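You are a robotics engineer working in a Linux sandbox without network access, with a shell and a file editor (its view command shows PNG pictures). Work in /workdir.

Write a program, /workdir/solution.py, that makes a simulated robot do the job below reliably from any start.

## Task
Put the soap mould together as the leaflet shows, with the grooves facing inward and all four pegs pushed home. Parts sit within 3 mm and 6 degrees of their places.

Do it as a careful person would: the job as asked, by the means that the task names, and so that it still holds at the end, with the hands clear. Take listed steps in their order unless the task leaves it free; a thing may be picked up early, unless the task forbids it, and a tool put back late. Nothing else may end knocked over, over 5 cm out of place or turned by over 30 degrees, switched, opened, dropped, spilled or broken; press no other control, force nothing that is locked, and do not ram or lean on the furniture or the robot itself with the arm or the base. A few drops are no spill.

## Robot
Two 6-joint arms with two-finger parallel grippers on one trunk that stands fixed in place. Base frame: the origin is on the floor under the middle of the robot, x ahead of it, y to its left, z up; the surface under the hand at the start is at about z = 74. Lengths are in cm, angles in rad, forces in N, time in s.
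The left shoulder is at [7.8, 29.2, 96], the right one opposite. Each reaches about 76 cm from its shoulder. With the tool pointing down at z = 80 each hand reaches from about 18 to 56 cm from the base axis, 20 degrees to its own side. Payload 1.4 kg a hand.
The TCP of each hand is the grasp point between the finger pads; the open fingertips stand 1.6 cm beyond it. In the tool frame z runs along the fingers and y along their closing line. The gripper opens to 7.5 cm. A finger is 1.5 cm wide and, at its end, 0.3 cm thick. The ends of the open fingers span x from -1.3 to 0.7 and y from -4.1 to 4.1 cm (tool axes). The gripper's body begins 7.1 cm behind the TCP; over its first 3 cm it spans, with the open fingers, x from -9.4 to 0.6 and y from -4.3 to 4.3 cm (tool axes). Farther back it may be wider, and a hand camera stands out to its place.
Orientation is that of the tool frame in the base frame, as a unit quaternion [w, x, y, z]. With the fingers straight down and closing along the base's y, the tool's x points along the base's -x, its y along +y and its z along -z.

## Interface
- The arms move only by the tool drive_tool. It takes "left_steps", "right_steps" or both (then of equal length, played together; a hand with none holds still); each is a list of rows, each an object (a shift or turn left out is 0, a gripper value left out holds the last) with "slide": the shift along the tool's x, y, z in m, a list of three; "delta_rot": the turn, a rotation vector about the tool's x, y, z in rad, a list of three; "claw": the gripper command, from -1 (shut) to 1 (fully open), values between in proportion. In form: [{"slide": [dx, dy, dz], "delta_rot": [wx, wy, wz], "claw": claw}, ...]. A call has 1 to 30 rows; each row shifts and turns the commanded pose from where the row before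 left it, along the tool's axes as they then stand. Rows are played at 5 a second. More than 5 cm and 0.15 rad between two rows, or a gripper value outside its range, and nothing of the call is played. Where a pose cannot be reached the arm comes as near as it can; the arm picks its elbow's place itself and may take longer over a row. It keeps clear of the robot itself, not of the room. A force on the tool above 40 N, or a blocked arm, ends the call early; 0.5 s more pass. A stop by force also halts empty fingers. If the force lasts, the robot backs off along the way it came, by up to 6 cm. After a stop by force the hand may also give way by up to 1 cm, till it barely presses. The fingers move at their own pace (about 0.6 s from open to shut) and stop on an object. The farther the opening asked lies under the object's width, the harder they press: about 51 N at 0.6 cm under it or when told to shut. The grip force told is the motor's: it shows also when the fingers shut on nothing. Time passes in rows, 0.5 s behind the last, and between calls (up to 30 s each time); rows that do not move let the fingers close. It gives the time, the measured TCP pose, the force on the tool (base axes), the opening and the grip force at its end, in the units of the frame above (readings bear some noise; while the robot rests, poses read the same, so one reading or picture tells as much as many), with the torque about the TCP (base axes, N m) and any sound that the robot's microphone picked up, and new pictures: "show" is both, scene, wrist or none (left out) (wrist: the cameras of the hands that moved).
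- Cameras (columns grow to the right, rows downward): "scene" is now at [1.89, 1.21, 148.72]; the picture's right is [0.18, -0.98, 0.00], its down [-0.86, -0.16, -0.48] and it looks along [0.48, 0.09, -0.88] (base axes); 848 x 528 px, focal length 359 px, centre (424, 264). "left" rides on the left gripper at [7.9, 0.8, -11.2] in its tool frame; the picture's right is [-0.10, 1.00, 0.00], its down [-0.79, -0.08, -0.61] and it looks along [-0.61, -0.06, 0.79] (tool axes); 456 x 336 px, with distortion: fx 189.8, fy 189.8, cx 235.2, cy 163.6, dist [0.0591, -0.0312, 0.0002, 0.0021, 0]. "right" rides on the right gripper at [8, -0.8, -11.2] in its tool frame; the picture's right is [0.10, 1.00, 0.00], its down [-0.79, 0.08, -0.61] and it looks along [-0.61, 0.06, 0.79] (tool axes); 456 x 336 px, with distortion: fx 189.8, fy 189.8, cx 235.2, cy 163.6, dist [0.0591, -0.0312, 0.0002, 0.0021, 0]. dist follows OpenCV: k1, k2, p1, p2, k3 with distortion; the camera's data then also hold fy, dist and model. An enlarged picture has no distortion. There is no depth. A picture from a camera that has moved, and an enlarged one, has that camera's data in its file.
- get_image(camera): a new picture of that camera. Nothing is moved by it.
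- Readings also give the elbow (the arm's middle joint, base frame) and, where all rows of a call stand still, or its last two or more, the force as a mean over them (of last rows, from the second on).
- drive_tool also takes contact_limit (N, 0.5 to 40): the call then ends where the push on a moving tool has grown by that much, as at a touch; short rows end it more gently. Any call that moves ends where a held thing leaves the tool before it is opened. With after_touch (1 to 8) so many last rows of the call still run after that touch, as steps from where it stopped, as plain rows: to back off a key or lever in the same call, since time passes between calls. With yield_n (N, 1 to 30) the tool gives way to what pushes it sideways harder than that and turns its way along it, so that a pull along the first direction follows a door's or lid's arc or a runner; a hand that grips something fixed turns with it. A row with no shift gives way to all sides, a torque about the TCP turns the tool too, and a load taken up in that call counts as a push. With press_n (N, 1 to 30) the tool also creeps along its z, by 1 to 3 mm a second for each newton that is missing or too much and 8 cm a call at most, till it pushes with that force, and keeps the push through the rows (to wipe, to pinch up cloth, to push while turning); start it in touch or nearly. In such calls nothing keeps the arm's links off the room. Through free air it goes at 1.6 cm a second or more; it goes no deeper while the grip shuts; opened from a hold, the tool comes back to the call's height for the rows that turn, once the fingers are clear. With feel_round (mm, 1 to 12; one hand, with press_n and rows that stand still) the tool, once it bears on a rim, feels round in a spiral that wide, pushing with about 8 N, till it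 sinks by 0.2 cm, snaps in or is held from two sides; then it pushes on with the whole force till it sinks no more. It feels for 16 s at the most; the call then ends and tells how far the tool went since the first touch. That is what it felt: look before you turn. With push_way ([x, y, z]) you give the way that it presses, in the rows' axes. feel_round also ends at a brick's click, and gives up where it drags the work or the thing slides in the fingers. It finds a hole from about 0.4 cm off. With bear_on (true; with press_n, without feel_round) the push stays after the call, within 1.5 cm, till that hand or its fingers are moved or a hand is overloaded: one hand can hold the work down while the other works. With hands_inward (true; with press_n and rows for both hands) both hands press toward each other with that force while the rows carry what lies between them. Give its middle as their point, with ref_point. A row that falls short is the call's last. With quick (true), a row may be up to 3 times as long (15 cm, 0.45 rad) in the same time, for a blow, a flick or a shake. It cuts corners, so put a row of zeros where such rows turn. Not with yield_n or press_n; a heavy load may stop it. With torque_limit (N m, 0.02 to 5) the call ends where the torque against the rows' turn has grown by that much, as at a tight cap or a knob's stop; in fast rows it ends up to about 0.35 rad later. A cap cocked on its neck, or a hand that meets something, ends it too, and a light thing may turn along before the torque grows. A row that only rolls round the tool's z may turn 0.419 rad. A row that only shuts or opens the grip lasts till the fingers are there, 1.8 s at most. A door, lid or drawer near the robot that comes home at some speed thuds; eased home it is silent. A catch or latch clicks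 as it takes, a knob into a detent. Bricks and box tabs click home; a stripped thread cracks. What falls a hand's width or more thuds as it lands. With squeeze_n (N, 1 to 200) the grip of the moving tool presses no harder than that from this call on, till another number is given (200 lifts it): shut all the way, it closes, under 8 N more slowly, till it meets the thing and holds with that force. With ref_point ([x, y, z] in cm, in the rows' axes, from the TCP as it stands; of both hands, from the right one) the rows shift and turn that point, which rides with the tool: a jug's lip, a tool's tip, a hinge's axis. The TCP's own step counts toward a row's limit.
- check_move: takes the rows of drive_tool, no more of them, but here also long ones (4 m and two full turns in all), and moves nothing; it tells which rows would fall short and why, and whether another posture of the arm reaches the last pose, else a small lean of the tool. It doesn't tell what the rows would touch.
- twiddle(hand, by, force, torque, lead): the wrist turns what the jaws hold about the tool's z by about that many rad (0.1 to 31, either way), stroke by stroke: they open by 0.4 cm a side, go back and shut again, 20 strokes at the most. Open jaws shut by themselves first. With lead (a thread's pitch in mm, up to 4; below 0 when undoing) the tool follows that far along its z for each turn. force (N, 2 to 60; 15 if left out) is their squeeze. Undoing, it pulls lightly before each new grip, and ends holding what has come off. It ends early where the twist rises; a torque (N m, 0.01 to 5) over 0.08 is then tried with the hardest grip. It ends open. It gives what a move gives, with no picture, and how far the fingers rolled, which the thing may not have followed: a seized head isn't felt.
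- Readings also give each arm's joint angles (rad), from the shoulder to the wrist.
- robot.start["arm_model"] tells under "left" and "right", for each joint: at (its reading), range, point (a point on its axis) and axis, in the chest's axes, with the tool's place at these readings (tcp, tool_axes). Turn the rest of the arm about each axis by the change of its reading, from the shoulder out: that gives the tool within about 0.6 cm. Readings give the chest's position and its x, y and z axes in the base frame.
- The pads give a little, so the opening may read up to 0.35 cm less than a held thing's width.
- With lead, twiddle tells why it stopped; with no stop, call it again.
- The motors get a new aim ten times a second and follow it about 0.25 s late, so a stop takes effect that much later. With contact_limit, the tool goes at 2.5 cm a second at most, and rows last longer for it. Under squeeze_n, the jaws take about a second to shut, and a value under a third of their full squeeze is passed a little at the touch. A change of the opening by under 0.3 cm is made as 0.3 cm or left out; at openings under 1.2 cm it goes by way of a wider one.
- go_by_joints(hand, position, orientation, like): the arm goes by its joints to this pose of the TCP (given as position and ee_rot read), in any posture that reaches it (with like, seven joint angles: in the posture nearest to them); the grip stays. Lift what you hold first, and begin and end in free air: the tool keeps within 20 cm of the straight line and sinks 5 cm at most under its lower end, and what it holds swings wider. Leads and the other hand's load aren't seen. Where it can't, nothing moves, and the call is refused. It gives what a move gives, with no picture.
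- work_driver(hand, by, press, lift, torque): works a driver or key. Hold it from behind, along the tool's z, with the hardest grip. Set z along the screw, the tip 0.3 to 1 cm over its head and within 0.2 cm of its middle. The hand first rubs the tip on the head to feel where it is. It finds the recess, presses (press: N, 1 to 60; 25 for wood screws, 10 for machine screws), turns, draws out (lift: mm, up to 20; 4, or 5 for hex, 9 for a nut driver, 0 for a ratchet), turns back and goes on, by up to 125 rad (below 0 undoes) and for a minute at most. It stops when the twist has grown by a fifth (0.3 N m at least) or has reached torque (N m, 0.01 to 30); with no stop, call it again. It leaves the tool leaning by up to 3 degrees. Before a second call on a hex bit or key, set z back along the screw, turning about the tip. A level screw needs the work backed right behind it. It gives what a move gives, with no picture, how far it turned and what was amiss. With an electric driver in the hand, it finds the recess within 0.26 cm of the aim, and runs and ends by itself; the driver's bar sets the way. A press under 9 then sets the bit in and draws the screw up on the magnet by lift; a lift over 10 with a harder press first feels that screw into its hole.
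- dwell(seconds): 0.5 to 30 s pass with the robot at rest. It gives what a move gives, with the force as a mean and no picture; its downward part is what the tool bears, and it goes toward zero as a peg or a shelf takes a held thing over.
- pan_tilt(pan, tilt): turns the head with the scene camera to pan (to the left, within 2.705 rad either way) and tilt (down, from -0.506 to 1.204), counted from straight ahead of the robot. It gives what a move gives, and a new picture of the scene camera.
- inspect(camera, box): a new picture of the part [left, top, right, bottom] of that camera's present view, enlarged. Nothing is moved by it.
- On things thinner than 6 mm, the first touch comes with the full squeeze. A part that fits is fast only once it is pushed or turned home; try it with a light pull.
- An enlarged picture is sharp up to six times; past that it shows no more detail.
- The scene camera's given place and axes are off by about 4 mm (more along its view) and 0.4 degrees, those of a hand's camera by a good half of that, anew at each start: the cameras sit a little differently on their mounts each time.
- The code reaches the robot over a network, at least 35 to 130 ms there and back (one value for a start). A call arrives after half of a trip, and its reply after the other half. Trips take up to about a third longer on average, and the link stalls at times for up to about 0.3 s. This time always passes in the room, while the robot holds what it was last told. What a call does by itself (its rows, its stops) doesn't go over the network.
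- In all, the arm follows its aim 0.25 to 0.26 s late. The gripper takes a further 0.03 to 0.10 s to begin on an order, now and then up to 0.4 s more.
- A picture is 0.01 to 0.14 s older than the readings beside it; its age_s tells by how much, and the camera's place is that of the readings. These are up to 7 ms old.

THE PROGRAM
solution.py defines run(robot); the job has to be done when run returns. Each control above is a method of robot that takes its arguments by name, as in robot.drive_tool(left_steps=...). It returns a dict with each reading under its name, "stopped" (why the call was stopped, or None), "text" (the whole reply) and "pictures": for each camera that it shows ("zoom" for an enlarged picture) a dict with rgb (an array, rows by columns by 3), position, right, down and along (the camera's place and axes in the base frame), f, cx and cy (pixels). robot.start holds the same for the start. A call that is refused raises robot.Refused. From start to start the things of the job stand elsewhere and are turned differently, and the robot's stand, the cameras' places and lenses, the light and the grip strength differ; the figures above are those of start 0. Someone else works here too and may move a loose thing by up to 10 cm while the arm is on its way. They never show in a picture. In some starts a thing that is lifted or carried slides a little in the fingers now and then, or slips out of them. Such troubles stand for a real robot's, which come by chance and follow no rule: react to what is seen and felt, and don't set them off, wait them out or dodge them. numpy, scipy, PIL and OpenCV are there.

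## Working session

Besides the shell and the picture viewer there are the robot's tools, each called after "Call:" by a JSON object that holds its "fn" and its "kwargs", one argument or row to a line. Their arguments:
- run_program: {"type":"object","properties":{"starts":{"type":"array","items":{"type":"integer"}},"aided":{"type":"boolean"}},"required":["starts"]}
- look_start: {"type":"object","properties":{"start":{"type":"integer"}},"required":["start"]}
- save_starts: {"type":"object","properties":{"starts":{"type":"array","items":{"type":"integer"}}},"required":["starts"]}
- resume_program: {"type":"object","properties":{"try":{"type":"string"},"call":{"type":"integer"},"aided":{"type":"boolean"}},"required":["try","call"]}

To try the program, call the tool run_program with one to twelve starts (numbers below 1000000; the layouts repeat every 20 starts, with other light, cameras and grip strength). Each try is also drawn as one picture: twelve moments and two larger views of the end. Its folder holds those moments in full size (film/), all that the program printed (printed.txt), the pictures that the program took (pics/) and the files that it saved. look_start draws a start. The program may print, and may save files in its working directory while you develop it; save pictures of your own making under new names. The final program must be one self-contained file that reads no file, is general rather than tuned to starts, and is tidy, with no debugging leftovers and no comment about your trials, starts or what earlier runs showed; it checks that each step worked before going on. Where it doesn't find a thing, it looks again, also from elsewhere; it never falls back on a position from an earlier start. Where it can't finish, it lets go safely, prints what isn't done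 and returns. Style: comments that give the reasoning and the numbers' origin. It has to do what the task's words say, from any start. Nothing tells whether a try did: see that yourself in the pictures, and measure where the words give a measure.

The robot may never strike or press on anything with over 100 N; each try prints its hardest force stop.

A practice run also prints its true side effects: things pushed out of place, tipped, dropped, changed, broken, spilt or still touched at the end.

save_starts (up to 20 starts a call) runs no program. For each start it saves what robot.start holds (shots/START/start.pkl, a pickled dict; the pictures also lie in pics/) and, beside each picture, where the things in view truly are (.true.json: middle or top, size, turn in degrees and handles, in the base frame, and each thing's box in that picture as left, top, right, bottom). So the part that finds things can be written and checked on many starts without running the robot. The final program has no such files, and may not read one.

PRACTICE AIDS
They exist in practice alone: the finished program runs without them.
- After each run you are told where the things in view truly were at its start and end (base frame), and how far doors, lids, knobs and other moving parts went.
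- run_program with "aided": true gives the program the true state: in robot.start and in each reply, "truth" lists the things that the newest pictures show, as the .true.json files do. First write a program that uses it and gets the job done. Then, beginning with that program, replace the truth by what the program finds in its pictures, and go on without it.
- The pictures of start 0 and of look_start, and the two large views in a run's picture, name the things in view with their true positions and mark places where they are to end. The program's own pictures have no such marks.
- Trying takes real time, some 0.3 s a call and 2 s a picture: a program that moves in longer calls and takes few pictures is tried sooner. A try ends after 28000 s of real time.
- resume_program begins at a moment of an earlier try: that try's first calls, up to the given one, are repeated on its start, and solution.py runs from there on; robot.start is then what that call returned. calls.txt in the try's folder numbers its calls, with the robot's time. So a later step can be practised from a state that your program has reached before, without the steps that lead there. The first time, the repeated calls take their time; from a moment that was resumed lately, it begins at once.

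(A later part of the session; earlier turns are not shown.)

View /workdir/start0/pics/000_scene.png

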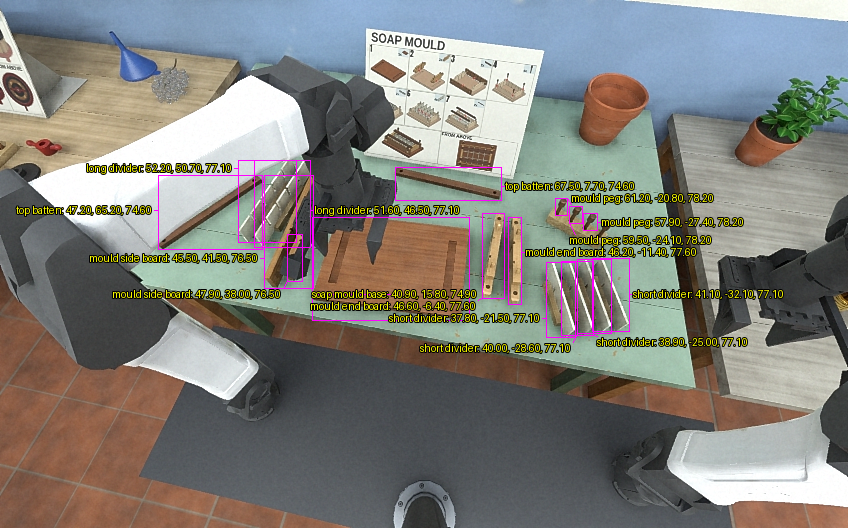

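Call:
{"fn": "run_program", "kwargs": {
  "starts": [0,1,2,3,4,5,6,7,8,9],
  "aided": true
}}

```text
start 0: the program ran to its end; ended at 10 s after 15 calls; force stops 0; side effects: none; picture: runs/008_start0/film.png
truly, at the start (base frame, cm): soap mould base middle [40.9, 15.8, 74.9], turned -87.0 degrees; mould end board middle [46.6, -6.4, 77.6], turned -92.0 degrees; mould side board middle [47.9, 38.0, 76.5], turned -1.0 degrees; long divider middle [51.6, 46.5, 77.1], turned -7.0 degrees; top batten middle [67.5, 7.7, 74.6], turned -96.0 degrees; mould end board middle [46.2, -11.4, 77.6], turned -87.0 degrees; mould side board middle [45.5, 41.5, 76.5], turned 0.0 degrees; long divider middle [52.2, 50.7, 77.1], turned -7.0 degrees; top batten middle [47.2, 65.2, 74.6], turned -32.0 degrees; short divider middle [37.8, -21.5, 77.1], turned -73.0 degrees; mould peg middle [61.2, -20.8, 78.2], turned -116.0 degrees; short divider middle [38.9, -25.0, 77.1], turned -73.0 degrees; mould peg middle [59.5, -24.1, 78.2], turned -116.0 degrees; short divider middle [40.0, -28.6, 77.1], turned -73.0 degrees; mould peg middle [57.9, -27.4, 78.2], turned -116.0 degrees; short divider middle [41.1, -32.1, 77.1], turned -73.0 degrees
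truly, at the end (base frame, cm): soap mould base middle [40.9, 15.8, 74.9], turned -87.0 degrees; mould end board middle [46.6, -6.4, 77.6], turned -92.0 degrees; mould side board middle [47.9, 38.0, 76.5], turned -1.0 degrees; long divider middle [51.6, 46.5, 77.1], turned -7.0 degrees; top batten middle [67.5, 7.7, 74.6], turned -96.0 degrees; mould end board middle [46.2, -11.4, 77.6], turned -87.0 degrees; mould side board middle [45.5, 41.5, 76.5], turned 0.0 degrees; long divider middle [52.2, 50.7, 77.1], turned -7.0 degrees; top batten middle [47.2, 65.2, 74.6], turned -32.0 degrees; short divider middle [37.8, -21.5, 77.1], turned -73.0 degrees; mould peg middle [61.2, -20.8, 78.2], turned -116.0 degrees; short divider middle [38.9, -25.0, 77.1], turned -73.0 degrees; mould peg middle [59.5, -24.1, 78.2], turned -116.0 degrees; short divider middle [40.0, -28.6, 77.1], turned -73.0 degrees; mould peg middle [57.9, -27.4, 78.2], turned -116.0 degrees; short divider middle [41.1, -32.1, 77.1], turned -73.0 degrees

start 1: the program ran to its end; ended at 11 s after 15 calls; force stops 0; side effects: none; picture: runs/008_start1/film.png
truly, at the start (base frame, cm): soap mould base middle [37.5, 6.3, 74.9], turned -93.0 degrees; mould end board middle [43.4, -14.6, 77.6], turned -97.0 degrees; mould side board middle [40.3, 26.2, 76.5], turned 1.0 degrees; long divider middle [35.1, 36.5, 77.1], turned -7.0 degrees; top batten middle [53.1, 6.2, 74.6], turned -89.0 degrees; mould end board middle [39.4, -22.1, 77.6], turned 90.0 degrees; mould side board middle [40.6, 29.9, 76.5], turned -2.0 degrees; long divider middle [35.6, 40.6, 77.1], turned -7.0 degrees; top batten middle [53.6, 50.7, 74.6], turned -178.0 degrees; short divider middle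 [36.9, -29.6, 77.1], turned -83.0 degrees; mould peg middle [51.8, -28.5, 78.2], turned -77.0 degrees; short divider middle [37.3, -33.3, 77.1], turned -83.0 degrees; mould peg middle [52.7, -32.1, 78.2], turned -77.0 degrees; short divider middle [37.8, -37.0, 77.1], turned -83.0 degrees; mould peg middle [53.5, -35.7, 78.2], turned -77.0 degrees; short divider middle [38.2, -40.7, 77.1], turned -83.0 degrees
truly, at the end (base frame, cm): soap mould base middle [37.5, 6.3, 74.9], turned -93.0 degrees; mould end board middle [43.4, -14.6, 77.6], turned -97.0 degrees; mould side board middle [40.3, 26.2, 76.5], turned 1.0 degrees; long divider middle [35.1, 36.5, 77.1], turned -7.0 degrees; top batten middle [53.1, 6.2, 74.6], turned -89.0 degrees; mould end board middle [39.4, -22.1, 77.6], turned 90.0 degrees; mould side board middle [40.6, 29.9, 76.5], turned -2.0 degrees; long divider middle [35.6, 40.6, 77.1], turned -7.0 degrees; top batten middle [53.6, 50.7, 74.6], turned -178.0 degrees; short divider middle [36.9, -29.6, 77.1], turned -83.0 degrees; mould peg middle [51.8, -28.5, 78.2], turned -77.0 degrees; short divider middle [37.3, -33.3, 77.1], turned -83.0 degrees; mould peg middle [52.7, -32.1, 78.2], turned -77.0 degrees; short divider middle [37.8, -37.0, 77.1], turned -83.0 degrees; mould peg middle [53.5, -35.7, 78.2], turned -77.0 degrees; short divider middle [38.2, -40.7, 77.1], turned -83.0 degrees

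start 2: the program ran to its end; ended at 11 s after 15 calls; force stops 0; side effects: none; picture: runs/008_start2/film.png
truly, at the start (base frame, cm): soap mould base middle [40.4, 4.1, 74.9], turned 77.0 degrees; mould end board middle [62.0, -29.3, 77.6], turned 173.0 degrees; mould side board middle [45.9, 25.9, 76.5], turned 0.0 degrees; long divider middle [50.8, 45.0, 77.1], turned -1.0 degrees; top batten middle [59.7, 4.0, 74.6], turned 93.0 degrees; mould end board middle [44.6, -43.7, 77.6], turned -59.0 degrees; mould side board middle [44.0, 32.7, 76.5], turned 13.0 degrees; long divider middle [50.9, 49.2, 77.1], turned -1.0 degrees; top batten middle [51.7, 63.6, 74.6], turned 156.0 degrees; short divider middle [39.9, -18.2, 77.1], turned -87.0 degrees; mould peg middle [55.9, -18.3, 78.2], turned -102.0 degrees; short divider middle [40.1, -21.9, 77.1], turned -87.0 degrees; mould peg middle [55.1, -21.9, 78.2], turned -102.0 degrees; short divider middle [40.3, -25.6, 77.1], turned -87.0 degrees; mould peg middle [54.3, -25.5, 78.2], turned -102.0 degrees; short divider middle [40.5, -29.3, 77.1], turned -87.0 degrees
truly, at the end (base frame, cm): soap mould base middle [40.4, 4.1, 74.9], turned 77.0 degrees; mould end board middle [62.0, -29.3, 77.6], turned 173.0 degrees; mould side board middle [45.9, 25.9, 76.5], turned 0.0 degrees; long divider middle [50.8, 45.0, 77.1], turned -1.0 degrees; top batten middle [59.7, 4.0, 74.6], turned 93.0 degrees; mould end board middle [44.6, -43.7, 77.6], turned -59.0 degrees; mould side board middle [44.0, 32.7, 76.5], turned 13.0 degrees; long divider middle [50.9, 49.2, 77.1], turned -1.0 degrees; top batten middle [51.7, 63.6, 74.6], turned 156.0 degrees; short divider middle [39.9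, -18.2, 77.1], turned -87.0 degrees; mould peg middle [55.9, -18.3, 78.2], turned -102.0 degrees; short divider middle [40.1, -21.9, 77.1], turned -87.0 degrees; mould peg middle [55.1, -21.9, 78.2], turned -102.0 degrees; short divider middle [40.3, -25.6, 77.1], turned -87.0 degrees; mould peg middle [54.3, -25.5, 78.2], turned -102.0 degrees; short divider middle [40.5, -29.3, 77.1], turned -87.0 degrees

start 3: the program ran to its end; ended at 12 s after 15 calls; force stops 0; side effects: none; picture: runs/008_start3/film.png
truly, at the start (base frame, cm): soap mould base middle [44.7, 16.3, 74.9], turned -95.0 degrees; mould end board middle [38.5, -4.4, 77.6], turned 90.0 degrees; mould side board middle [43.9, 37.4, 76.5], turned 1.0 degrees; long divider middle [42.3, 47.1, 77.1], turned 0.0 degrees; top batten middle [62.1, 18.9, 74.6], turned 88.0 degrees; mould end board middle [40.1, -12.7, 77.6], turned 96.0 degrees; mould side board middle [47.0, 42.0, 76.5], turned 2.0 degrees; long divider middle [42.3, 51.3, 77.1], turned 0.0 degrees; top batten middle [45.0, 64.2, 74.6], turned 143.0 degrees; short divider middle [36.8, -21.4, 77.1], turned -68.0 degrees; mould peg middle [58.2, -10.9, 78.2], turned -88.0 degrees; short divider middle [38.1, -24.8, 77.1], turned -68.0 degrees; mould peg middle [58.4, -14.6, 78.2], turned -88.0 degrees; short divider middle [39.5, -28.3, 77.1], turned -68.0 degrees; mould peg middle [58.5, -18.3, 78.2], turned -88.0 degrees; short divider middle [40.9, -31.7, 77.1], turned -68.0 degrees
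truly, at the end (base frame, cm): soap mould base middle [44.7, 16.3, 74.9], turned -95.0 degrees; mould end board middle [38.5, -4.4, 77.6], turned 90.0 degrees; mould side board middle [43.9, 37.4, 76.5], turned 1.0 degrees; long divider middle [42.3, 47.1, 77.1], turned 0.0 degrees; top batten middle [62.1, 18.9, 74.6], turned 88.0 degrees; mould end board middle [40.1, -12.7, 77.6], turned 96.0 degrees; mould side board middle [47.0, 42.0, 76.5], turned 2.0 degrees; long divider middle [42.3, 51.3, 77.1], turned 0.0 degrees; top batten middle [45.0, 64.2, 74.6], turned 143.0 degrees; short divider middle [36.8, -21.4, 77.1], turned -68.0 degrees; mould peg middle [58.2, -10.9, 78.2], turned -88.0 degrees; short divider middle [38.1, -24.8, 77.1], turned -68.0 degrees; mould peg middle [58.4, -14.6, 78.2], turned -88.0 degrees; short divider middle [39.5, -28.3, 77.1], turned -68.0 degrees; mould peg middle [58.5, -18.3, 78.2], turned -88.0 degrees; short divider middle [40.9, -31.7, 77.1], turned -68.0 degrees

start 4: the program ran to its end; ended at 10 s after 15 calls; force stops 0; side effects: none; picture: runs/008_start4/film.png
truly, at the start (base frame, cm): soap mould base middle [35.0, 15.7, 74.9], turned 81.0 degrees; mould end board middle [36.6, -7.9, 77.6], turned -102.0 degrees; mould side board middle [40.5, 36.5, 76.5], turned 0.0 degrees; long divider middle [36.0, 45.9, 77.1], turned 0.0 degrees; top batten middle [58.1, 14.1, 74.6], turned 74.0 degrees; mould end board middle [56.5, -22.8, 77.6], turned 10.0 degrees; mould side board middle [39.5, 40.0, 76.5], turned 0.0 degrees; long divider middle [36.0, 50.1, 77.1], turned 0.0 degrees; top batten middle [45.2, 63.3, 74.6], turned -161.0 degrees; short divider middle [36.2, -18.4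, 77.1], turned -86.0 degrees; mould peg middle [50.1, -17.8, 78.2], turned -95.0 degrees; short divider middle [36.4, -22.0, 77.1], turned -86.0 degrees; mould peg middle [49.8, -21.5, 78.2], turned -95.0 degrees; short divider middle [36.6, -25.7, 77.1], turned -86.0 degrees; mould peg middle [49.5, -25.2, 78.2], turned -95.0 degrees; short divider middle [36.9, -29.4, 77.1], turned -86.0 degrees
truly, at the end (base frame, cm): soap mould base middle [35.0, 15.7, 74.9], turned 81.0 degrees; mould end board middle [36.6, -7.9, 77.6], turned -102.0 degrees; mould side board middle [40.5, 36.5, 76.5], turned 0.0 degrees; long divider middle [36.0, 45.9, 77.1], turned 0.0 degrees; top batten middle [58.1, 14.1, 74.6], turned 74.0 degrees; mould end board middle [56.5, -22.8, 77.6], turned 10.0 degrees; mould side board middle [39.5, 40.0, 76.5], turned 0.0 degrees; long divider middle [36.0, 50.1, 77.1], turned 0.0 degrees; top batten middle [45.2, 63.3, 74.6], turned -161.0 degrees; short divider middle [36.2, -18.4, 77.1], turned -86.0 degrees; mould peg middle [50.1, -17.8, 78.2], turned -95.0 degrees; short divider middle [36.4, -22.0, 77.1], turned -86.0 degrees; mould peg middle [49.8, -21.5, 78.2], turned -95.0 degrees; short divider middle [36.6, -25.7, 77.1], turned -86.0 degrees; mould peg middle [49.5, -25.2, 78.2], turned -95.0 degrees; short divider middle [36.9, -29.4, 77.1], turned -86.0 degrees

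start 5: the program ran to its end; ended at 9 s after 15 calls; force stops 0; side effects: none; picture: runs/008_start5/film.png
truly, at the start (base frame, cm): soap mould base middle [40.2, 14.3, 74.9], turned -86.0 degrees; mould end board middle [38.2, -6.6, 77.6], turned -89.0 degrees; mould side board middle [44.1, 35.3, 76.5], turned -1.0 degrees; long divider middle [37.5, 48.6, 77.1], turned -10.0 degrees; top batten middle [58.7, 11.2, 74.6], turned -86.0 degrees; mould end board middle [34.9, -11.2, 77.6], turned -91.0 degrees; mould side board middle [38.9, 40.3, 76.5], turned 3.0 degrees; long divider middle [38.2, 52.8, 77.1], turned -10.0 degrees; top batten middle [45.5, 63.5, 74.6], turned -16.0 degrees; short divider middle [33.8, -21.3, 77.1], turned -69.0 degrees; mould peg middle [62.7, -12.3, 78.2], turned -116.0 degrees; short divider middle [35.1, -24.7, 77.1], turned -69.0 degrees; mould peg middle [61.0, -15.6, 78.2], turned -116.0 degrees; short divider middle [36.4, -28.2, 77.1], turned -69.0 degrees; mould peg middle [59.4, -18.9, 78.2], turned -116.0 degrees; short divider middle [37.7, -31.6, 77.1], turned -69.0 degrees
truly, at the end (base frame, cm): soap mould base middle [40.2, 14.3, 74.9], turned -86.0 degrees; mould end board middle [38.2, -6.6, 77.6], turned -89.0 degrees; mould side board middle [44.1, 35.3, 76.5], turned -1.0 degrees; long divider middle [37.5, 48.6, 77.1], turned -10.0 degrees; top batten middle [58.7, 11.2, 74.6], turned -86.0 degrees; mould end board middle [34.9, -11.2, 77.6], turned -91.0 degrees; mould side board middle [38.9, 40.3, 76.5], turned 3.0 degrees; long divider middle [38.2, 52.8, 77.1], turned -10.0 degrees; top batten middle [45.5, 63.5, 74.6], turned -16.0 degrees; short divider middle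 [33.8, -21.3, 77.1], turned -69.0 degrees; mould peg middle [62.7, -12.3, 78.2], turned -116.0 degrees; short divider middle [35.1, -24.7, 77.1], turned -69.0 degrees; mould peg middle [61.0, -15.6, 78.2], turned -116.0 degrees; short divider middle [36.4, -28.2, 77.1], turned -69.0 degrees; mould peg middle [59.4, -18.9, 78.2], turned -116.0 degrees; short divider middle [37.7, -31.6, 77.1], turned -69.0 degrees

start 6: the program ran to its end; ended at 8 s after 15 calls; force stops 0; side effects: none; picture: runs/008_start6/film.png
truly, at the start (base frame, cm): soap mould base middle [48.2, 6.2, 74.9], turned -94.0 degrees; mould end board middle [57.0, -14.5, 77.6], turned -95.0 degrees; mould side board middle [49.6, 27.2, 76.5], turned -3.0 degrees; long divider middle [51.0, 37.5, 77.1], turned 6.0 degrees; top batten middle [65.2, 7.9, 74.6], turned -85.0 degrees; mould end board middle [52.5, -19.7, 77.6], turned -92.0 degrees; mould side board middle [50.5, 31.5, 76.5], turned 0.0 degrees; long divider middle [50.5, 41.7, 77.1], turned 6.0 degrees; top batten middle [51.7, 54.2, 74.6], turned 29.0 degrees; short divider middle [44.3, -30.4, 77.1], turned -110.0 degrees; mould peg middle [58.4, -31.4, 78.2], turned -96.0 degrees; short divider middle [43.0, -33.9, 77.1], turned -110.0 degrees; mould peg middle [58.1, -35.1, 78.2], turned -96.0 degrees; short divider middle [41.8, -37.4, 77.1], turned -110.0 degrees; mould peg middle [57.7, -38.8, 78.2], turned -96.0 degrees; short divider middle [40.5, -40.8, 77.1], turned -110.0 degrees
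truly, at the end (base frame, cm): soap mould base middle [48.2, 6.2, 74.9], turned -94.0 degrees; mould end board middle [57.0, -14.5, 77.6], turned -95.0 degrees; mould side board middle [49.6, 27.2, 76.5], turned -3.0 degrees; long divider middle [51.0, 37.5, 77.1], turned 6.0 degrees; top batten middle [65.2, 7.9, 74.6], turned -85.0 degrees; mould end board middle [52.5, -19.7, 77.6], turned -92.0 degrees; mould side board middle [50.5, 31.5, 76.5], turned 0.0 degrees; long divider middle [50.5, 41.7, 77.1], turned 6.0 degrees; top batten middle [51.7, 54.2, 74.6], turned 29.0 degrees; short divider middle [44.3, -30.4, 77.1], turned -110.0 degrees; mould peg middle [58.4, -31.4, 78.2], turned -96.0 degrees; short divider middle [43.0, -33.9, 77.1], turned -110.0 degrees; mould peg middle [58.1, -35.1, 78.2], turned -96.0 degrees; short divider middle [41.8, -37.4, 77.1], turned -110.0 degrees; mould peg middle [57.7, -38.8, 78.2], turned -96.0 degrees; short divider middle [40.5, -40.8, 77.1], turned -110.0 degrees

start 7: the program ran to its end; ended at 11 s after 15 calls; force stops 0; side effects: none; picture: runs/008_start7/film.png
truly, at the start (base frame, cm): soap mould base middle [38.4, 7.2, 74.9], turned -89.0 degrees; mould end board middle [31.4, -15.2, 77.6], turned -102.0 degrees; mould side board middle [38.7, 57.4, 76.5], turned -177.0 degrees; long divider middle [40.5, 39.2, 77.1], turned 1.0 degrees; top batten middle [58.1, -1.8, 74.6], turned 98.0 degrees; mould end board middle [38.8, -22.0, 77.6], turned -88.0 degrees; mould side board middle [65.0, 28.5, 76.5], turned -174.0 degrees; long divider middle [40.4, 43.4, 77.1], turned 1.0 degrees; top batten middle [40.2, 50.1, 74.6], turned 4.0 degrees; short divider middle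 [37.0, -28.3, 77.1], turned -100.0 degrees; mould peg middle [51.8, -30.7, 78.2], turned -76.0 degrees; short divider middle [36.4, -32.0, 77.1], turned -100.0 degrees; short divider middle [35.7, -35.6, 77.1], turned -100.0 degrees; mould peg middle [53.6, -37.9, 78.2], turned -76.0 degrees; short divider middle [35.1, -39.3, 77.1], turned -100.0 degrees; mould peg middle [54.5, -41.5, 78.2], turned -76.0 degrees
truly, at the end (base frame, cm): soap mould base middle [38.4, 7.2, 74.9], turned -89.0 degrees; mould end board middle [31.4, -15.2, 77.6], turned -102.0 degrees; mould side board middle [38.7, 57.4, 76.5], turned -177.0 degrees; long divider middle [40.5, 39.2, 77.1], turned 1.0 degrees; top batten middle [58.1, -1.8, 74.6], turned 98.0 degrees; mould end board middle [38.8, -22.0, 77.6], turned -88.0 degrees; mould side board middle [65.0, 28.5, 76.5], turned -174.0 degrees; long divider middle [40.4, 43.4, 77.1], turned 1.0 degrees; top batten middle [40.2, 50.1, 74.6], turned 4.0 degrees; short divider middle [37.0, -28.3, 77.1], turned -100.0 degrees; mould peg middle [51.8, -30.7, 78.2], turned -76.0 degrees; short divider middle [36.4, -32.0, 77.1], turned -100.0 degrees; mould peg middle [52.7, -34.3, 78.2], turned -76.0 degrees; short divider middle [35.7, -35.6, 77.1], turned -100.0 degrees; mould peg middle [53.6, -37.9, 78.2], turned -76.0 degrees; short divider middle [35.1, -39.3, 77.1], turned -100.0 degrees

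start 8: the program ran to its end; ended at 10 s after 15 calls; force stops 0; side effects: none; picture: runs/008_start8/film.png
truly, at the start (base frame, cm): soap mould base middle [43.3, 9.7, 74.9], turned -92.0 degrees; mould end board middle [43.3, -11.9, 77.6], turned -90.0 degrees; mould side board middle [46.0, 32.1, 76.5], turned 4.0 degrees; long divider middle [52.8, 43.1, 77.1], turned -3.0 degrees; top batten middle [62.6, 8.8, 74.6], turned -101.0 degrees; mould end board middle [46.4, -15.9, 77.6], turned -91.0 degrees; mould side board middle [44.8, 37.7, 76.5], turned -1.0 degrees; long divider middle [53.0, 47.3, 77.1], turned -3.0 degrees; top batten middle [49.4, 53.5, 74.6], turned 175.0 degrees; short divider middle [41.8, -24.1, 77.1], turned -86.0 degrees; mould peg middle [59.8, -25.2, 78.2], turned -112.0 degrees; short divider middle [42.0, -27.8, 77.1], turned -86.0 degrees; mould peg middle [58.4, -28.7, 78.2], turned -112.0 degrees; short divider middle [42.3, -31.5, 77.1], turned -86.0 degrees; mould peg middle [57.1, -32.1, 78.2], turned -112.0 degrees; short divider middle [42.6, -35.1, 77.1], turned -86.0 degrees
truly, at the end (base frame, cm): soap mould base middle [43.3, 9.7, 74.9], turned -92.0 degrees; mould end board middle [43.3, -11.9, 77.6], turned -90.0 degrees; mould side board middle [46.0, 32.1, 76.5], turned 4.0 degrees; long divider middle [52.8, 43.1, 77.1], turned -3.0 degrees; top batten middle [62.6, 8.8, 74.6], turned -101.0 degrees; mould end board middle [46.4, -15.9, 77.6], turned -91.0 degrees; mould side board middle [44.8, 37.7, 76.5], turned -1.0 degrees; long divider middle [53.0, 47.3, 77.1], turned -3.0 degrees; top batten middle [49.4, 53.5, 74.6], turned 175.0 degrees; short divider middle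 [41.8, -24.1, 77.1], turned -86.0 degrees; mould peg middle [59.8, -25.2, 78.2], turned -112.0 degrees; short divider middle [42.0, -27.8, 77.1], turned -86.0 degrees; mould peg middle [58.4, -28.7, 78.2], turned -112.0 degrees; short divider middle [42.3, -31.5, 77.1], turned -86.0 degrees; mould peg middle [57.1, -32.1, 78.2], turned -112.0 degrees; short divider middle [42.6, -35.1, 77.1], turned -86.0 degrees

start 9: the program ran to its end; ended at 10 s after 15 calls; force stops 0; side effects: none; picture: runs/008_start9/film.png
truly, at the start (base frame, cm): soap mould base middle [43.0, 15.3, 74.9], turned -89.0 degrees; mould end board middle [45.0, -5.7, 77.6], turned -90.0 degrees; mould side board middle [43.3, 36.0, 76.5], turned 5.0 degrees; long divider middle [47.9, 48.6, 77.1], turned -15.0 degrees; top batten middle [59.6, 17.0, 74.6], turned -97.0 degrees; mould end board middle [57.6, -10.3, 77.6], turned -95.0 degrees; mould side board middle [45.5, 41.5, 76.5], turned 0.0 degrees; long divider middle [49.0, 52.7, 77.1], turned -15.0 degrees; top batten middle [50.2, 67.3, 74.6], turned 0.0 degrees; short divider middle [34.9, -12.9, 77.1], turned -87.0 degrees; mould peg middle [60.8, -16.8, 78.2], turned -94.0 degrees; short divider middle [35.1, -16.6, 77.1], turned -87.0 degrees; mould peg middle [60.6, -20.5, 78.2], turned -94.0 degrees; short divider middle [35.2, -20.3, 77.1], turned -87.0 degrees; mould peg middle [60.3, -24.2, 78.2], turned -94.0 degrees; short divider middle [35.4, -24.0, 77.1], turned -87.0 degrees
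truly, at the end (base frame, cm): soap mould base middle [43.0, 15.3, 74.9], turned -89.0 degrees; mould end board middle [45.0, -5.7, 77.6], turned -90.0 degrees; mould side board middle [43.3, 36.0, 76.5], turned 5.0 degrees; long divider middle [47.9, 48.6, 77.1], turned -15.0 degrees; top batten middle [59.6, 17.0, 74.6], turned -97.0 degrees; mould end board middle [57.6, -10.3, 77.6], turned -95.0 degrees; mould side board middle [45.5, 41.5, 76.5], turned 0.0 degrees; long divider middle [49.0, 52.7, 77.1], turned -15.0 degrees; top batten middle [50.2, 67.3, 74.6], turned 0.0 degrees; short divider middle [34.9, -12.9, 77.1], turned -87.0 degrees; mould peg middle [60.8, -16.8, 78.2], turned -94.0 degrees; short divider middle [35.1, -16.6, 77.1], turned -87.0 degrees; mould peg middle [60.6, -20.5, 78.2], turned -94.0 degrees; short divider middle [35.2, -20.3, 77.1], turned -87.0 degrees; mould peg middle [60.3, -24.2, 78.2], turned -94.0 degrees; short divider middle [35.4, -24.0, 77.1], turned -87.0 degrees
```

Call:
{"fn": "run_program", "kwargs": {
  "starts": [10,11,12,13,14,15,16,17,18,19],
  "aided": true
}}

```text
start 10: the program ran to its end; ended at 11 s after 15 calls; force stops 0; side effects: none; picture: runs/009_start10/film.png
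truly, at the start (base frame, cm): soap mould base middle [40.2, 10.8, 74.9], turned -92.0 degrees; mould end board middle [54.8, -11.1, 77.6], turned -87.0 degrees; mould side board middle [42.5, 33.2, 76.5], turned 1.0 degrees; long divider middle [49.3, 45.4, 77.1], turned 3.0 degrees; top batten middle [59.1, 12.3, 74.6], turned -91.0 degrees; mould end board middle [41.4, -16.8, 77.6], turned -90.0 degrees; mould side board middle [44.3, 39.2, 76.5], turned 0.0 degrees; long divider middle [49.1, 49.6, 77.1], turned 3.0 degrees; top batten middle [55.2, 61.8, 74.6], turned -173.0 degrees; short divider middle [42.5, -23.4, 77.1], turned -88.0 degrees; mould peg middle [61.2, -16.8, 78.2], turned -71.0 degrees; short divider middle [42.6, -27.1, 77.1], turned -88.0 degrees; mould peg middle [62.4, -20.3, 78.2], turned -71.0 degrees; short divider middle [42.7, -30.8, 77.1], turned -88.0 degrees; mould peg middle [63.6, -23.8, 78.2], turned -71.0 degrees; short divider middle [42.8, -34.5, 77.1], turned -88.0 degrees
truly, at the end (base frame, cm): soap mould base middle [40.2, 10.8, 74.9], turned -92.0 degrees; mould end board middle [54.8, -11.1, 77.6], turned -87.0 degrees; mould side board middle [42.5, 33.2, 76.5], turned 1.0 degrees; long divider middle [49.3, 45.4, 77.1], turned 3.0 degrees; top batten middle [59.1, 12.3, 74.6], turned -91.0 degrees; mould end board middle [41.4, -16.8, 77.6], turned -90.0 degrees; mould side board middle [44.3, 39.2, 76.5], turned 0.0 degrees; long divider middle [49.1, 49.6, 77.1], turned 3.0 degrees; top batten middle [55.2, 61.8, 74.6], turned -173.0 degrees; short divider middle [42.5, -23.4, 77.1], turned -88.0 degrees; mould peg middle [61.2, -16.8, 78.2], turned -71.0 degrees; short divider middle [42.6, -27.1, 77.1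], turned -88.0 degrees; mould peg middle [62.4, -20.3, 78.2], turned -71.0 degrees; short divider middle [42.7, -30.8, 77.1], turned -88.0 degrees; mould peg middle [63.6, -23.8, 78.2], turned -71.0 degrees; short divider middle [42.8, -34.5, 77.1], turned -88.0 degrees

start 11: the program ran to its end; ended at 10 s after 15 calls; force stops 0; side effects: none; picture: runs/009_start11/film.png
truly, at the start (base frame, cm): soap mould base middle [48.1, 24.7, 74.9], turned -92.0 degrees; mould end board middle [70.6, 17.1, 77.6], turned 175.0 degrees; mould side board middle [51.8, 47.1, 76.5], turned -175.0 degrees; long divider middle [44.9, 57.8, 77.1], turned -1.0 degrees; top batten middle [64.9, 13.0, 74.6], turned 94.0 degrees; mould end board middle [45.8, 1.9, 77.6], turned -98.0 degrees; mould side board middle [50.1, 52.5, 76.5], turned 1.0 degrees; long divider middle [45.0, 62.0, 77.1], turned -1.0 degrees; top batten middle [49.0, 74.1, 74.6], turned -23.0 degrees; short divider middle [44.6, -10.3, 77.1], turned -103.0 degrees; mould peg middle [60.5, -5.2, 78.2], turned -102.0 degrees; short divider middle [43.7, -13.9, 77.1], turned -103.0 degrees; mould peg middle [59.7, -8.8, 78.2], turned -102.0 degrees; short divider middle [42.9, -17.5, 77.1], turned -103.0 degrees; mould peg middle [58.9, -12.5, 78.2], turned -102.0 degrees; short divider middle [42.0, -21.1, 77.1], turned -103.0 degrees
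truly, at the end (base frame, cm): soap mould base middle [48.1, 24.7, 74.9], turned -92.0 degrees; mould end board middle [70.6, 17.1, 77.6], turned 175.0 degrees; mould side board middle [51.8, 47.1, 76.5], turned -175.0 degrees; long divider middle [44.9, 57.8, 77.1], turned -1.0 degrees; top batten middle [64.9, 13.0, 74.6], turned 94.0 degrees; mould end board middle [45.8, 1.9, 77.6], turned -98.0 degrees; mould side board middle [50.1, 52.5, 76.5], turned 1.0 degrees; long divider middle [45.0, 62.0, 77.1], turned -1.0 degrees; top batten middle [49.0, 74.1, 74.6], turned -23.0 degrees; short divider middle [44.6, -10.3, 77.1], turned -103.0 degrees; mould peg middle [60.5, -5.2, 78.2], turned -102.0 degrees; short divider middle [43.7, -13.9, 77.1], turned -103.0 degrees; mould peg middle [59.7, -8.8, 78.2], turned -102.0 degrees; short divider middle [42.9, -17.5, 77.1], turned -103.0 degrees; mould peg middle [58.9, -12.5, 78.2], turned -102.0 degrees; short divider middle [42.0, -21.1, 77.1], turned -103.0 degrees

start 12: the program ran to its end; ended at 11 s after 15 calls; force stops 0; side effects: none; picture: runs/009_start12/film.png
truly, at the start (base frame, cm): soap mould base middle [45.5, 6.9, 74.9], turned -87.0 degrees; mould end board middle [56.8, -16.6, 77.6], turned 94.0 degrees; mould side board middle [48.2, 27.2, 76.5], turned 179.0 degrees; long divider middle [45.1, 36.2, 77.1], turned 6.0 degrees; top batten middle [64.0, 8.1, 74.6], turned -77.0 degrees; mould end board middle [50.0, -20.9, 77.6], turned -90.0 degrees; mould side board middle [51.0, 31.1, 76.5], turned 0.0 degrees; long divider middle [44.7, 40.4, 77.1], turned 6.0 degrees; top batten middle [49.2, 57.6, 74.6], turned -141.0 degrees; short divider middle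 [45.1, -31.5, 77.1], turned -123.0 degrees; mould peg middle [68.2, -23.7, 78.2], turned -105.0 degrees; short divider middle [43.1, -34.6, 77.1], turned -123.0 degrees; mould peg middle [67.3, -27.3, 78.2], turned -105.0 degrees; short divider middle [41.1, -37.7, 77.1], turned -123.0 degrees; mould peg middle [66.3, -30.8, 78.2], turned -105.0 degrees; short divider middle [39.1, -40.8, 77.1], turned -123.0 degrees
truly, at the end (base frame, cm): soap mould base middle [45.5, 6.9, 74.9], turned -87.0 degrees; mould end board middle [56.8, -16.6, 77.6], turned 94.0 degrees; mould side board middle [48.2, 27.2, 76.5], turned 179.0 degrees; long divider middle [45.1, 36.2, 77.1], turned 6.0 degrees; top batten middle [64.0, 8.1, 74.6], turned -77.0 degrees; mould end board middle [50.0, -20.9, 77.6], turned -90.0 degrees; mould side board middle [51.0, 31.1, 76.5], turned 0.0 degrees; long divider middle [44.7, 40.4, 77.1], turned 6.0 degrees; top batten middle [49.2, 57.6, 74.6], turned -141.0 degrees; short divider middle [45.1, -31.5, 77.1], turned -123.0 degrees; mould peg middle [68.2, -23.7, 78.2], turned -105.0 degrees; short divider middle [43.1, -34.6, 77.1], turned -123.0 degrees; mould peg middle [67.3, -27.3, 78.2], turned -105.0 degrees; short divider middle [41.1, -37.7, 77.1], turned -123.0 degrees; mould peg middle [66.3, -30.8, 78.2], turned -105.0 degrees; short divider middle [39.1, -40.8, 77.1], turned -123.0 degrees

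start 13: the program ran to its end; ended at 10 s after 15 calls; force stops 0; side effects: none; picture: runs/009_start13/film.png
truly, at the start (base frame, cm): soap mould base middle [40.5, 22.0, 74.9], turned 87.0 degrees; mould end board middle [53.6, 0.3, 77.6], turned -81.0 degrees; mould side board middle [48.2, 42.0, 76.5], turned 3.0 degrees; long divider middle [43.2, 53.8, 77.1], turned -1.0 degrees; top batten middle [62.2, 20.1, 74.6], turned -86.0 degrees; mould end board middle [37.8, -6.6, 77.6], turned -97.0 degrees; mould side board middle [45.8, 47.6, 76.5], turned -5.0 degrees; long divider middle [43.3, 58.0, 77.1], turned -1.0 degrees; top batten middle [54.3, 67.7, 74.6], turned 172.0 degrees; short divider middle [38.3, -15.4, 77.1], turned -93.0 degrees; mould peg middle [58.9, -7.1, 78.2], turned -121.0 degrees; short divider middle [38.1, -19.1, 77.1], turned -93.0 degrees; mould peg middle [57.0, -10.3, 78.2], turned -121.0 degrees; short divider middle [37.9, -22.8, 77.1], turned -93.0 degrees; mould peg middle [55.1, -13.5, 78.2], turned -121.0 degrees; short divider middle [37.8, -26.5, 77.1], turned -93.0 degrees
truly, at the end (base frame, cm): soap mould base middle [40.5, 22.0, 74.9], turned 87.0 degrees; mould end board middle [53.6, 0.3, 77.6], turned -81.0 degrees; mould side board middle [48.2, 42.0, 76.5], turned 3.0 degrees; long divider middle [43.2, 53.8, 77.1], turned -1.0 degrees; top batten middle [62.2, 20.1, 74.6], turned -86.0 degrees; mould end board middle [37.8, -6.6, 77.6], turned -97.0 degrees; mould side board middle [45.8, 47.6, 76.5], turned -5.0 degrees; long divider middle [43.3, 58.0, 77.1], turned -1.0 degrees; top batten middle [54.3, 67.7, 74.6], turned 172.0 degrees; short divider middle [38.3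, -15.4, 77.1], turned -93.0 degrees; mould peg middle [58.9, -7.1, 78.2], turned -121.0 degrees; short divider middle [38.1, -19.1, 77.1], turned -93.0 degrees; mould peg middle [57.0, -10.3, 78.2], turned -121.0 degrees; short divider middle [37.9, -22.8, 77.1], turned -93.0 degrees; mould peg middle [55.1, -13.5, 78.2], turned -121.0 degrees; short divider middle [37.8, -26.5, 77.1], turned -93.0 degrees

start 14: the program ran to its end; ended at 10 s after 15 calls; force stops 0; side effects: none; picture: runs/009_start14/film.png
truly, at the start (base frame, cm): soap mould base middle [43.6, 20.7, 74.9], turned -101.0 degrees; mould end board middle [62.1, -10.2, 77.6], turned 13.0 degrees; mould side board middle [46.4, 42.3, 76.5], turned 0.0 degrees; long divider middle [46.6, 52.6, 77.1], turned 9.0 degrees; top batten middle [63.9, 24.3, 74.6], turned -100.0 degrees; mould end board middle [40.2, -4.4, 77.6], turned -92.0 degrees; mould side board middle [47.7, 46.9, 76.5], turned 0.0 degrees; long divider middle [45.9, 56.7, 77.1], turned 9.0 degrees; top batten middle [50.4, 69.1, 74.6], turned -24.0 degrees; short divider middle [35.1, -12.3, 77.1], turned -77.0 degrees; mould peg middle [52.4, -16.5, 78.2], turned -76.0 degrees; short divider middle [35.9, -15.9, 77.1], turned -77.0 degrees; mould peg middle [53.3, -20.1, 78.2], turned -76.0 degrees; short divider middle [36.8, -19.5, 77.1], turned -77.0 degrees; mould peg middle [54.2, -23.7, 78.2], turned -76.0 degrees; short divider middle [37.6, -23.1, 77.1], turned -77.0 degrees
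truly, at the end (base frame, cm): soap mould base middle [43.6, 20.7, 74.9], turned -101.0 degrees; mould end board middle [62.1, -10.2, 77.6], turned 13.0 degrees; mould side board middle [46.4, 42.3, 76.5], turned 0.0 degrees; long divider middle [46.6, 52.6, 77.1], turned 9.0 degrees; top batten middle [63.9, 24.3, 74.6], turned -100.0 degrees; mould end board middle [40.2, -4.4, 77.6], turned -92.0 degrees; mould side board middle [47.7, 46.9, 76.5], turned 0.0 degrees; long divider middle [45.9, 56.7, 77.1], turned 9.0 degrees; top batten middle [50.4, 69.1, 74.6], turned -24.0 degrees; short divider middle [35.1, -12.3, 77.1], turned -77.0 degrees; mould peg middle [52.4, -16.5, 78.2], turned -76.0 degrees; short divider middle [35.9, -15.9, 77.1], turned -77.0 degrees; mould peg middle [53.3, -20.1, 78.2], turned -76.0 degrees; short divider middle [36.8, -19.5, 77.1], turned -77.0 degrees; mould peg middle [54.2, -23.7, 78.2], turned -76.0 degrees; short divider middle [37.6, -23.1, 77.1], turned -77.0 degrees

start 15: the program ran to its end; ended at 10 s after 15 calls; force stops 0; side effects: none; picture: runs/009_start15/film.png
truly, at the start (base frame, cm): soap mould base middle [37.6, 24.3, 74.9], turned -91.0 degrees; mould end board middle [40.3, 2.0, 77.6], turned -106.0 degrees; mould side board middle [44.0, 43.3, 76.5], turned 0.0 degrees; long divider middle [42.1, 53.3, 77.1], turned -7.0 degrees; top batten middle [57.0, 16.2, 74.6], turned -83.0 degrees; mould end board middle [44.9, -6.1, 77.6], turned 98.0 degrees; mould side board middle [43.1, 47.6, 76.5], turned -3.0 degrees; long divider middle [42.6, 57.5, 77.1], turned -7.0 degrees; top batten middle [48.4, 69.8, 74.6], turned 178.0 degrees; short divider middle [33.2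, -15.6, 77.1], turned -109.0 degrees; mould peg middle [49.6, -13.3, 78.2], turned -60.0 degrees; short divider middle [32.0, -19.1, 77.1], turned -109.0 degrees; mould peg middle [51.4, -16.5, 78.2], turned -60.0 degrees; short divider middle [30.8, -22.6, 77.1], turned -109.0 degrees; mould peg middle [53.3, -19.7, 78.2], turned -60.0 degrees; short divider middle [29.7, -26.1, 77.1], turned -109.0 degrees
truly, at the end (base frame, cm): soap mould base middle [37.6, 24.3, 74.9], turned -91.0 degrees; mould end board middle [40.3, 2.0, 77.6], turned -106.0 degrees; mould side board middle [44.0, 43.3, 76.5], turned 0.0 degrees; long divider middle [42.1, 53.3, 77.1], turned -7.0 degrees; top batten middle [57.0, 16.2, 74.6], turned -83.0 degrees; mould end board middle [44.9, -6.1, 77.6], turned 98.0 degrees; mould side board middle [43.1, 47.6, 76.5], turned -3.0 degrees; long divider middle [42.6, 57.5, 77.1], turned -7.0 degrees; top batten middle [48.4, 69.8, 74.6], turned 178.0 degrees; short divider middle [33.2, -15.6, 77.1], turned -109.0 degrees; mould peg middle [49.6, -13.3, 78.2], turned -60.0 degrees; short divider middle [32.0, -19.1, 77.1], turned -109.0 degrees; mould peg middle [51.4, -16.5, 78.2], turned -60.0 degrees; short divider middle [30.8, -22.6, 77.1], turned -109.0 degrees; mould peg middle [53.3, -19.7, 78.2], turned -60.0 degrees; short divider middle [29.7, -26.1, 77.1], turned -109.0 degrees

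start 16: the program ran to its end; ended at 9 s after 15 calls; force stops 0; side effects: none; picture: runs/009_start16/film.png
truly, at the start (base frame, cm): soap mould base middle [41.8, 23.8, 74.9], turned -90.0 degrees; mould end board middle [39.5, 4.4, 77.6], turned -92.0 degrees; mould side board middle [39.1, 45.6, 76.5], turned -1.0 degrees; long divider middle [47.5, 56.9, 77.1], turned -9.0 degrees; top batten middle [58.0, 26.9, 74.6], turned -94.0 degrees; mould end board middle [38.6, -0.2, 77.6], turned -95.0 degrees; mould side board middle [40.7, 49.9, 76.5], turned -4.0 degrees; long divider middle [48.2, 61.0, 77.1], turned -9.0 degrees; top batten middle [49.3, 71.9, 74.6], turned -170.0 degrees; short divider middle [31.1, -6.4, 77.1], turned -86.0 degrees; mould peg middle [49.8, -7.0, 78.2], turned -79.0 degrees; short divider middle [31.3, -10.1, 77.1], turned -86.0 degrees; mould peg middle [50.5, -10.6, 78.2], turned -79.0 degrees; short divider middle [31.6, -13.8, 77.1], turned -86.0 degrees; mould peg middle [51.2, -14.3, 78.2], turned -79.0 degrees; short divider middle [31.8, -17.5, 77.1], turned -86.0 degrees
truly, at the end (base frame, cm): soap mould base middle [41.8, 23.8, 74.9], turned -90.0 degrees; mould end board middle [39.5, 4.4, 77.6], turned -92.0 degrees; mould side board middle [39.1, 45.6, 76.5], turned -1.0 degrees; long divider middle [47.5, 56.9, 77.1], turned -9.0 degrees; top batten middle [58.0, 26.9, 74.6], turned -94.0 degrees; mould end board middle [38.6, -0.2, 77.6], turned -95.0 degrees; mould side board middle [40.7, 49.9, 76.5], turned -4.0 degrees; long divider middle [48.2, 61.0, 77.1], turned -9.0 degrees; top batten middle [49.3, 71.9, 74.6], turned -170.0 degrees; short divider middle [31.1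, -6.4, 77.1], turned -86.0 degrees; mould peg middle [49.8, -7.0, 78.2], turned -79.0 degrees; short divider middle [31.3, -10.1, 77.1], turned -86.0 degrees; mould peg middle [50.5, -10.6, 78.2], turned -79.0 degrees; short divider middle [31.6, -13.8, 77.1], turned -86.0 degrees; mould peg middle [51.2, -14.3, 78.2], turned -79.0 degrees; short divider middle [31.8, -17.5, 77.1], turned -86.0 degrees

start 17: the program ran to its end; ended at 10 s after 15 calls; force stops 0; side effects: none; picture: runs/009_start17/film.png
truly, at the start (base frame, cm): soap mould base middle [45.9, 12.2, 74.9], turned -90.0 degrees; mould end board middle [39.9, -17.0, 77.6], turned -90.0 degrees; mould side board middle [50.3, 32.6, 76.5], turned 3.0 degrees; long divider middle [51.7, 43.2, 77.1], turned 18.0 degrees; top batten middle [61.4, 4.2, 74.6], turned -94.0 degrees; mould end board middle [43.2, -43.1, 77.6], turned -75.0 degrees; mould side board middle [45.5, 36.5, 76.5], turned 0.0 degrees; long divider middle [50.4, 47.2, 77.1], turned 18.0 degrees; top batten middle [46.2, 62.8, 74.6], turned 142.0 degrees; short divider middle [40.0, -21.6, 77.1], turned -90.0 degrees; mould peg middle [63.8, -18.8, 78.2], turned -75.0 degrees; short divider middle [40.0, -25.3, 77.1], turned -90.0 degrees; mould peg middle [64.7, -22.4, 78.2], turned -75.0 degrees; short divider middle [40.0, -29.0, 77.1], turned -90.0 degrees; mould peg middle [65.7, -26.0, 78.2], turned -75.0 degrees; short divider middle [40.0, -32.7, 77.1], turned -90.0 degrees
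truly, at the end (base frame, cm): soap mould base middle [45.9, 12.2, 74.9], turned -90.0 degrees; mould end board middle [39.9, -17.0, 77.6], turned -90.0 degrees; mould side board middle [50.3, 32.6, 76.5], turned 3.0 degrees; long divider middle [51.7, 43.2, 77.1], turned 18.0 degrees; top batten middle [61.4, 4.2, 74.6], turned -94.0 degrees; mould end board middle [43.2, -43.1, 77.6], turned -75.0 degrees; mould side board middle [45.5, 36.5, 76.5], turned 0.0 degrees; long divider middle [50.4, 47.2, 77.1], turned 18.0 degrees; top batten middle [46.2, 62.8, 74.6], turned 142.0 degrees; short divider middle [40.0, -21.6, 77.1], turned -90.0 degrees; mould peg middle [63.8, -18.8, 78.2], turned -75.0 degrees; short divider middle [40.0, -25.3, 77.1], turned -90.0 degrees; mould peg middle [64.7, -22.4, 78.2], turned -75.0 degrees; short divider middle [40.0, -29.0, 77.1], turned -90.0 degrees; mould peg middle [65.7, -26.0, 78.2], turned -75.0 degrees; short divider middle [40.0, -32.7, 77.1], turned -90.0 degrees

start 18: the program ran to its end; ended at 13 s after 15 calls; force stops 0; side effects: none; picture: runs/009_start18/film.png
truly, at the start (base frame, cm): soap mould base middle [43.5, 4.8, 74.9], turned -110.0 degrees; mould end board middle [74.1, -32.9, 77.6], turned -36.0 degrees; mould side board middle [42.7, 28.9, 76.5], turned 0.0 degrees; long divider middle [41.5, 34.2, 77.1], turned 9.0 degrees; top batten middle [63.7, 0.0, 74.6], turned 94.0 degrees; mould end board middle [39.6, -18.9, 77.6], turned -82.0 degrees; mould side board middle [46.7, 55.5, 76.5], turned -173.0 degrees; long divider middle [40.9, 38.3, 77.1], turned 9.0 degrees; top batten middle [49.0, 48.4, 74.6], turned 7.0 degrees; short divider middle [39.9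, -29.3, 77.1], turned -104.0 degrees; mould peg middle [55.4, -29.3, 78.2], turned -66.0 degrees; short divider middle [39.0, -32.9, 77.1], turned -104.0 degrees; mould peg middle [57.0, -32.6, 78.2], turned -66.0 degrees; short divider middle [38.2, -36.5, 77.1], turned -104.0 degrees; mould peg middle [58.5, -36.0, 78.2], turned -66.0 degrees; short divider middle [37.3, -40.1, 77.1], turned -104.0 degrees
truly, at the end (base frame, cm): soap mould base middle [43.5, 4.8, 74.9], turned -110.0 degrees; mould end board middle [74.1, -32.9, 77.6], turned -36.0 degrees; mould side board middle [42.7, 28.9, 76.5], turned 0.0 degrees; long divider middle [41.5, 34.2, 77.1], turned 9.0 degrees; top batten middle [63.7, 0.0, 74.6], turned 94.0 degrees; mould end board middle [39.6, -18.9, 77.6], turned -82.0 degrees; mould side board middle [46.7, 55.5, 76.5], turned -173.0 degrees; long divider middle [40.9, 38.3, 77.1], turned 9.0 degrees; top batten middle [49.0, 48.4, 74.6], turned 7.0 degrees; short divider middle [39.9, -29.3, 77.1], turned -104.0 degrees; mould peg middle [55.4, -29.3, 78.2], turned -66.0 degrees; short divider middle [39.0, -32.9, 77.1], turned -104.0 degrees; mould peg middle [57.0, -32.6, 78.2], turned -66.0 degrees; short divider middle [38.2, -36.5, 77.1], turned -104.0 degrees; mould peg middle [58.5, -36.0, 78.2], turned -66.0 degrees; short divider middle [37.3, -40.1, 77.1], turned -104.0 degrees

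start 19: the program ran to its end; ended at 9 s after 15 calls; force stops 0; side effects: none; picture: runs/009_start19/film.png
truly, at the start (base frame, cm): soap mould base middle [46.8, 26.0, 74.9], turned -89.0 degrees; mould end board middle [40.7, 3.9, 77.6], turned -97.0 degrees; mould side board middle [44.6, 46.7, 76.5], turned -3.0 degrees; long divider middle [45.8, 57.4, 77.1], turned -5.0 degrees; top batten middle [63.4, 17.7, 74.6], turned -92.0 degrees; mould end board middle [43.6, -2.0, 77.6], turned -90.0 degrees; mould side board middle [55.1, 52.3, 76.5], turned -1.0 degrees; long divider middle [46.2, 61.5, 77.1], turned -5.0 degrees; top batten middle [50.9, 68.3, 74.6], turned 174.0 degrees; short divider middle [41.6, -9.7, 77.1], turned -99.0 degrees; mould peg middle [54.9, -8.7, 78.2], turned -87.0 degrees; short divider middle [41.0, -13.3, 77.1], turned -99.0 degrees; mould peg middle [55.1, -12.4, 78.2], turned -87.0 degrees; short divider middle [40.4, -17.0, 77.1], turned -99.0 degrees; mould peg middle [55.3, -16.1, 78.2], turned -87.0 degrees; short divider middle [39.9, -20.6, 77.1], turned -99.0 degrees
truly, at the end (base frame, cm): soap mould base middle [46.8, 26.0, 74.9], turned -89.0 degrees; mould end board middle [40.7, 3.9, 77.6], turned -97.0 degrees; mould side board middle [44.6, 46.7, 76.5], turned -3.0 degrees; long divider middle [45.8, 57.4, 77.1], turned -5.0 degrees; top batten middle [63.4, 17.7, 74.6], turned -92.0 degrees; mould end board middle [43.6, -2.0, 77.6], turned -90.0 degrees; mould side board middle [55.1, 52.3, 76.5], turned -1.0 degrees; long divider middle [46.2, 61.5, 77.1], turned -5.0 degrees; top batten middle [50.9, 68.3, 74.6], turned 174.0 degrees; short divider middle [41.6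, -9.7, 77.1], turned -99.0 degrees; mould peg middle [54.9, -8.7, 78.2], turned -87.0 degrees; short divider middle [41.0, -13.3, 77.1], turned -99.0 degrees; mould peg middle [55.1, -12.4, 78.2], turned -87.0 degrees; short divider middle [40.4, -17.0, 77.1], turned -99.0 degrees; mould peg middle [55.3, -16.1, 78.2], turned -87.0 degrees; short divider middle [39.9, -20.6, 77.1], turned -99.0 degrees
```

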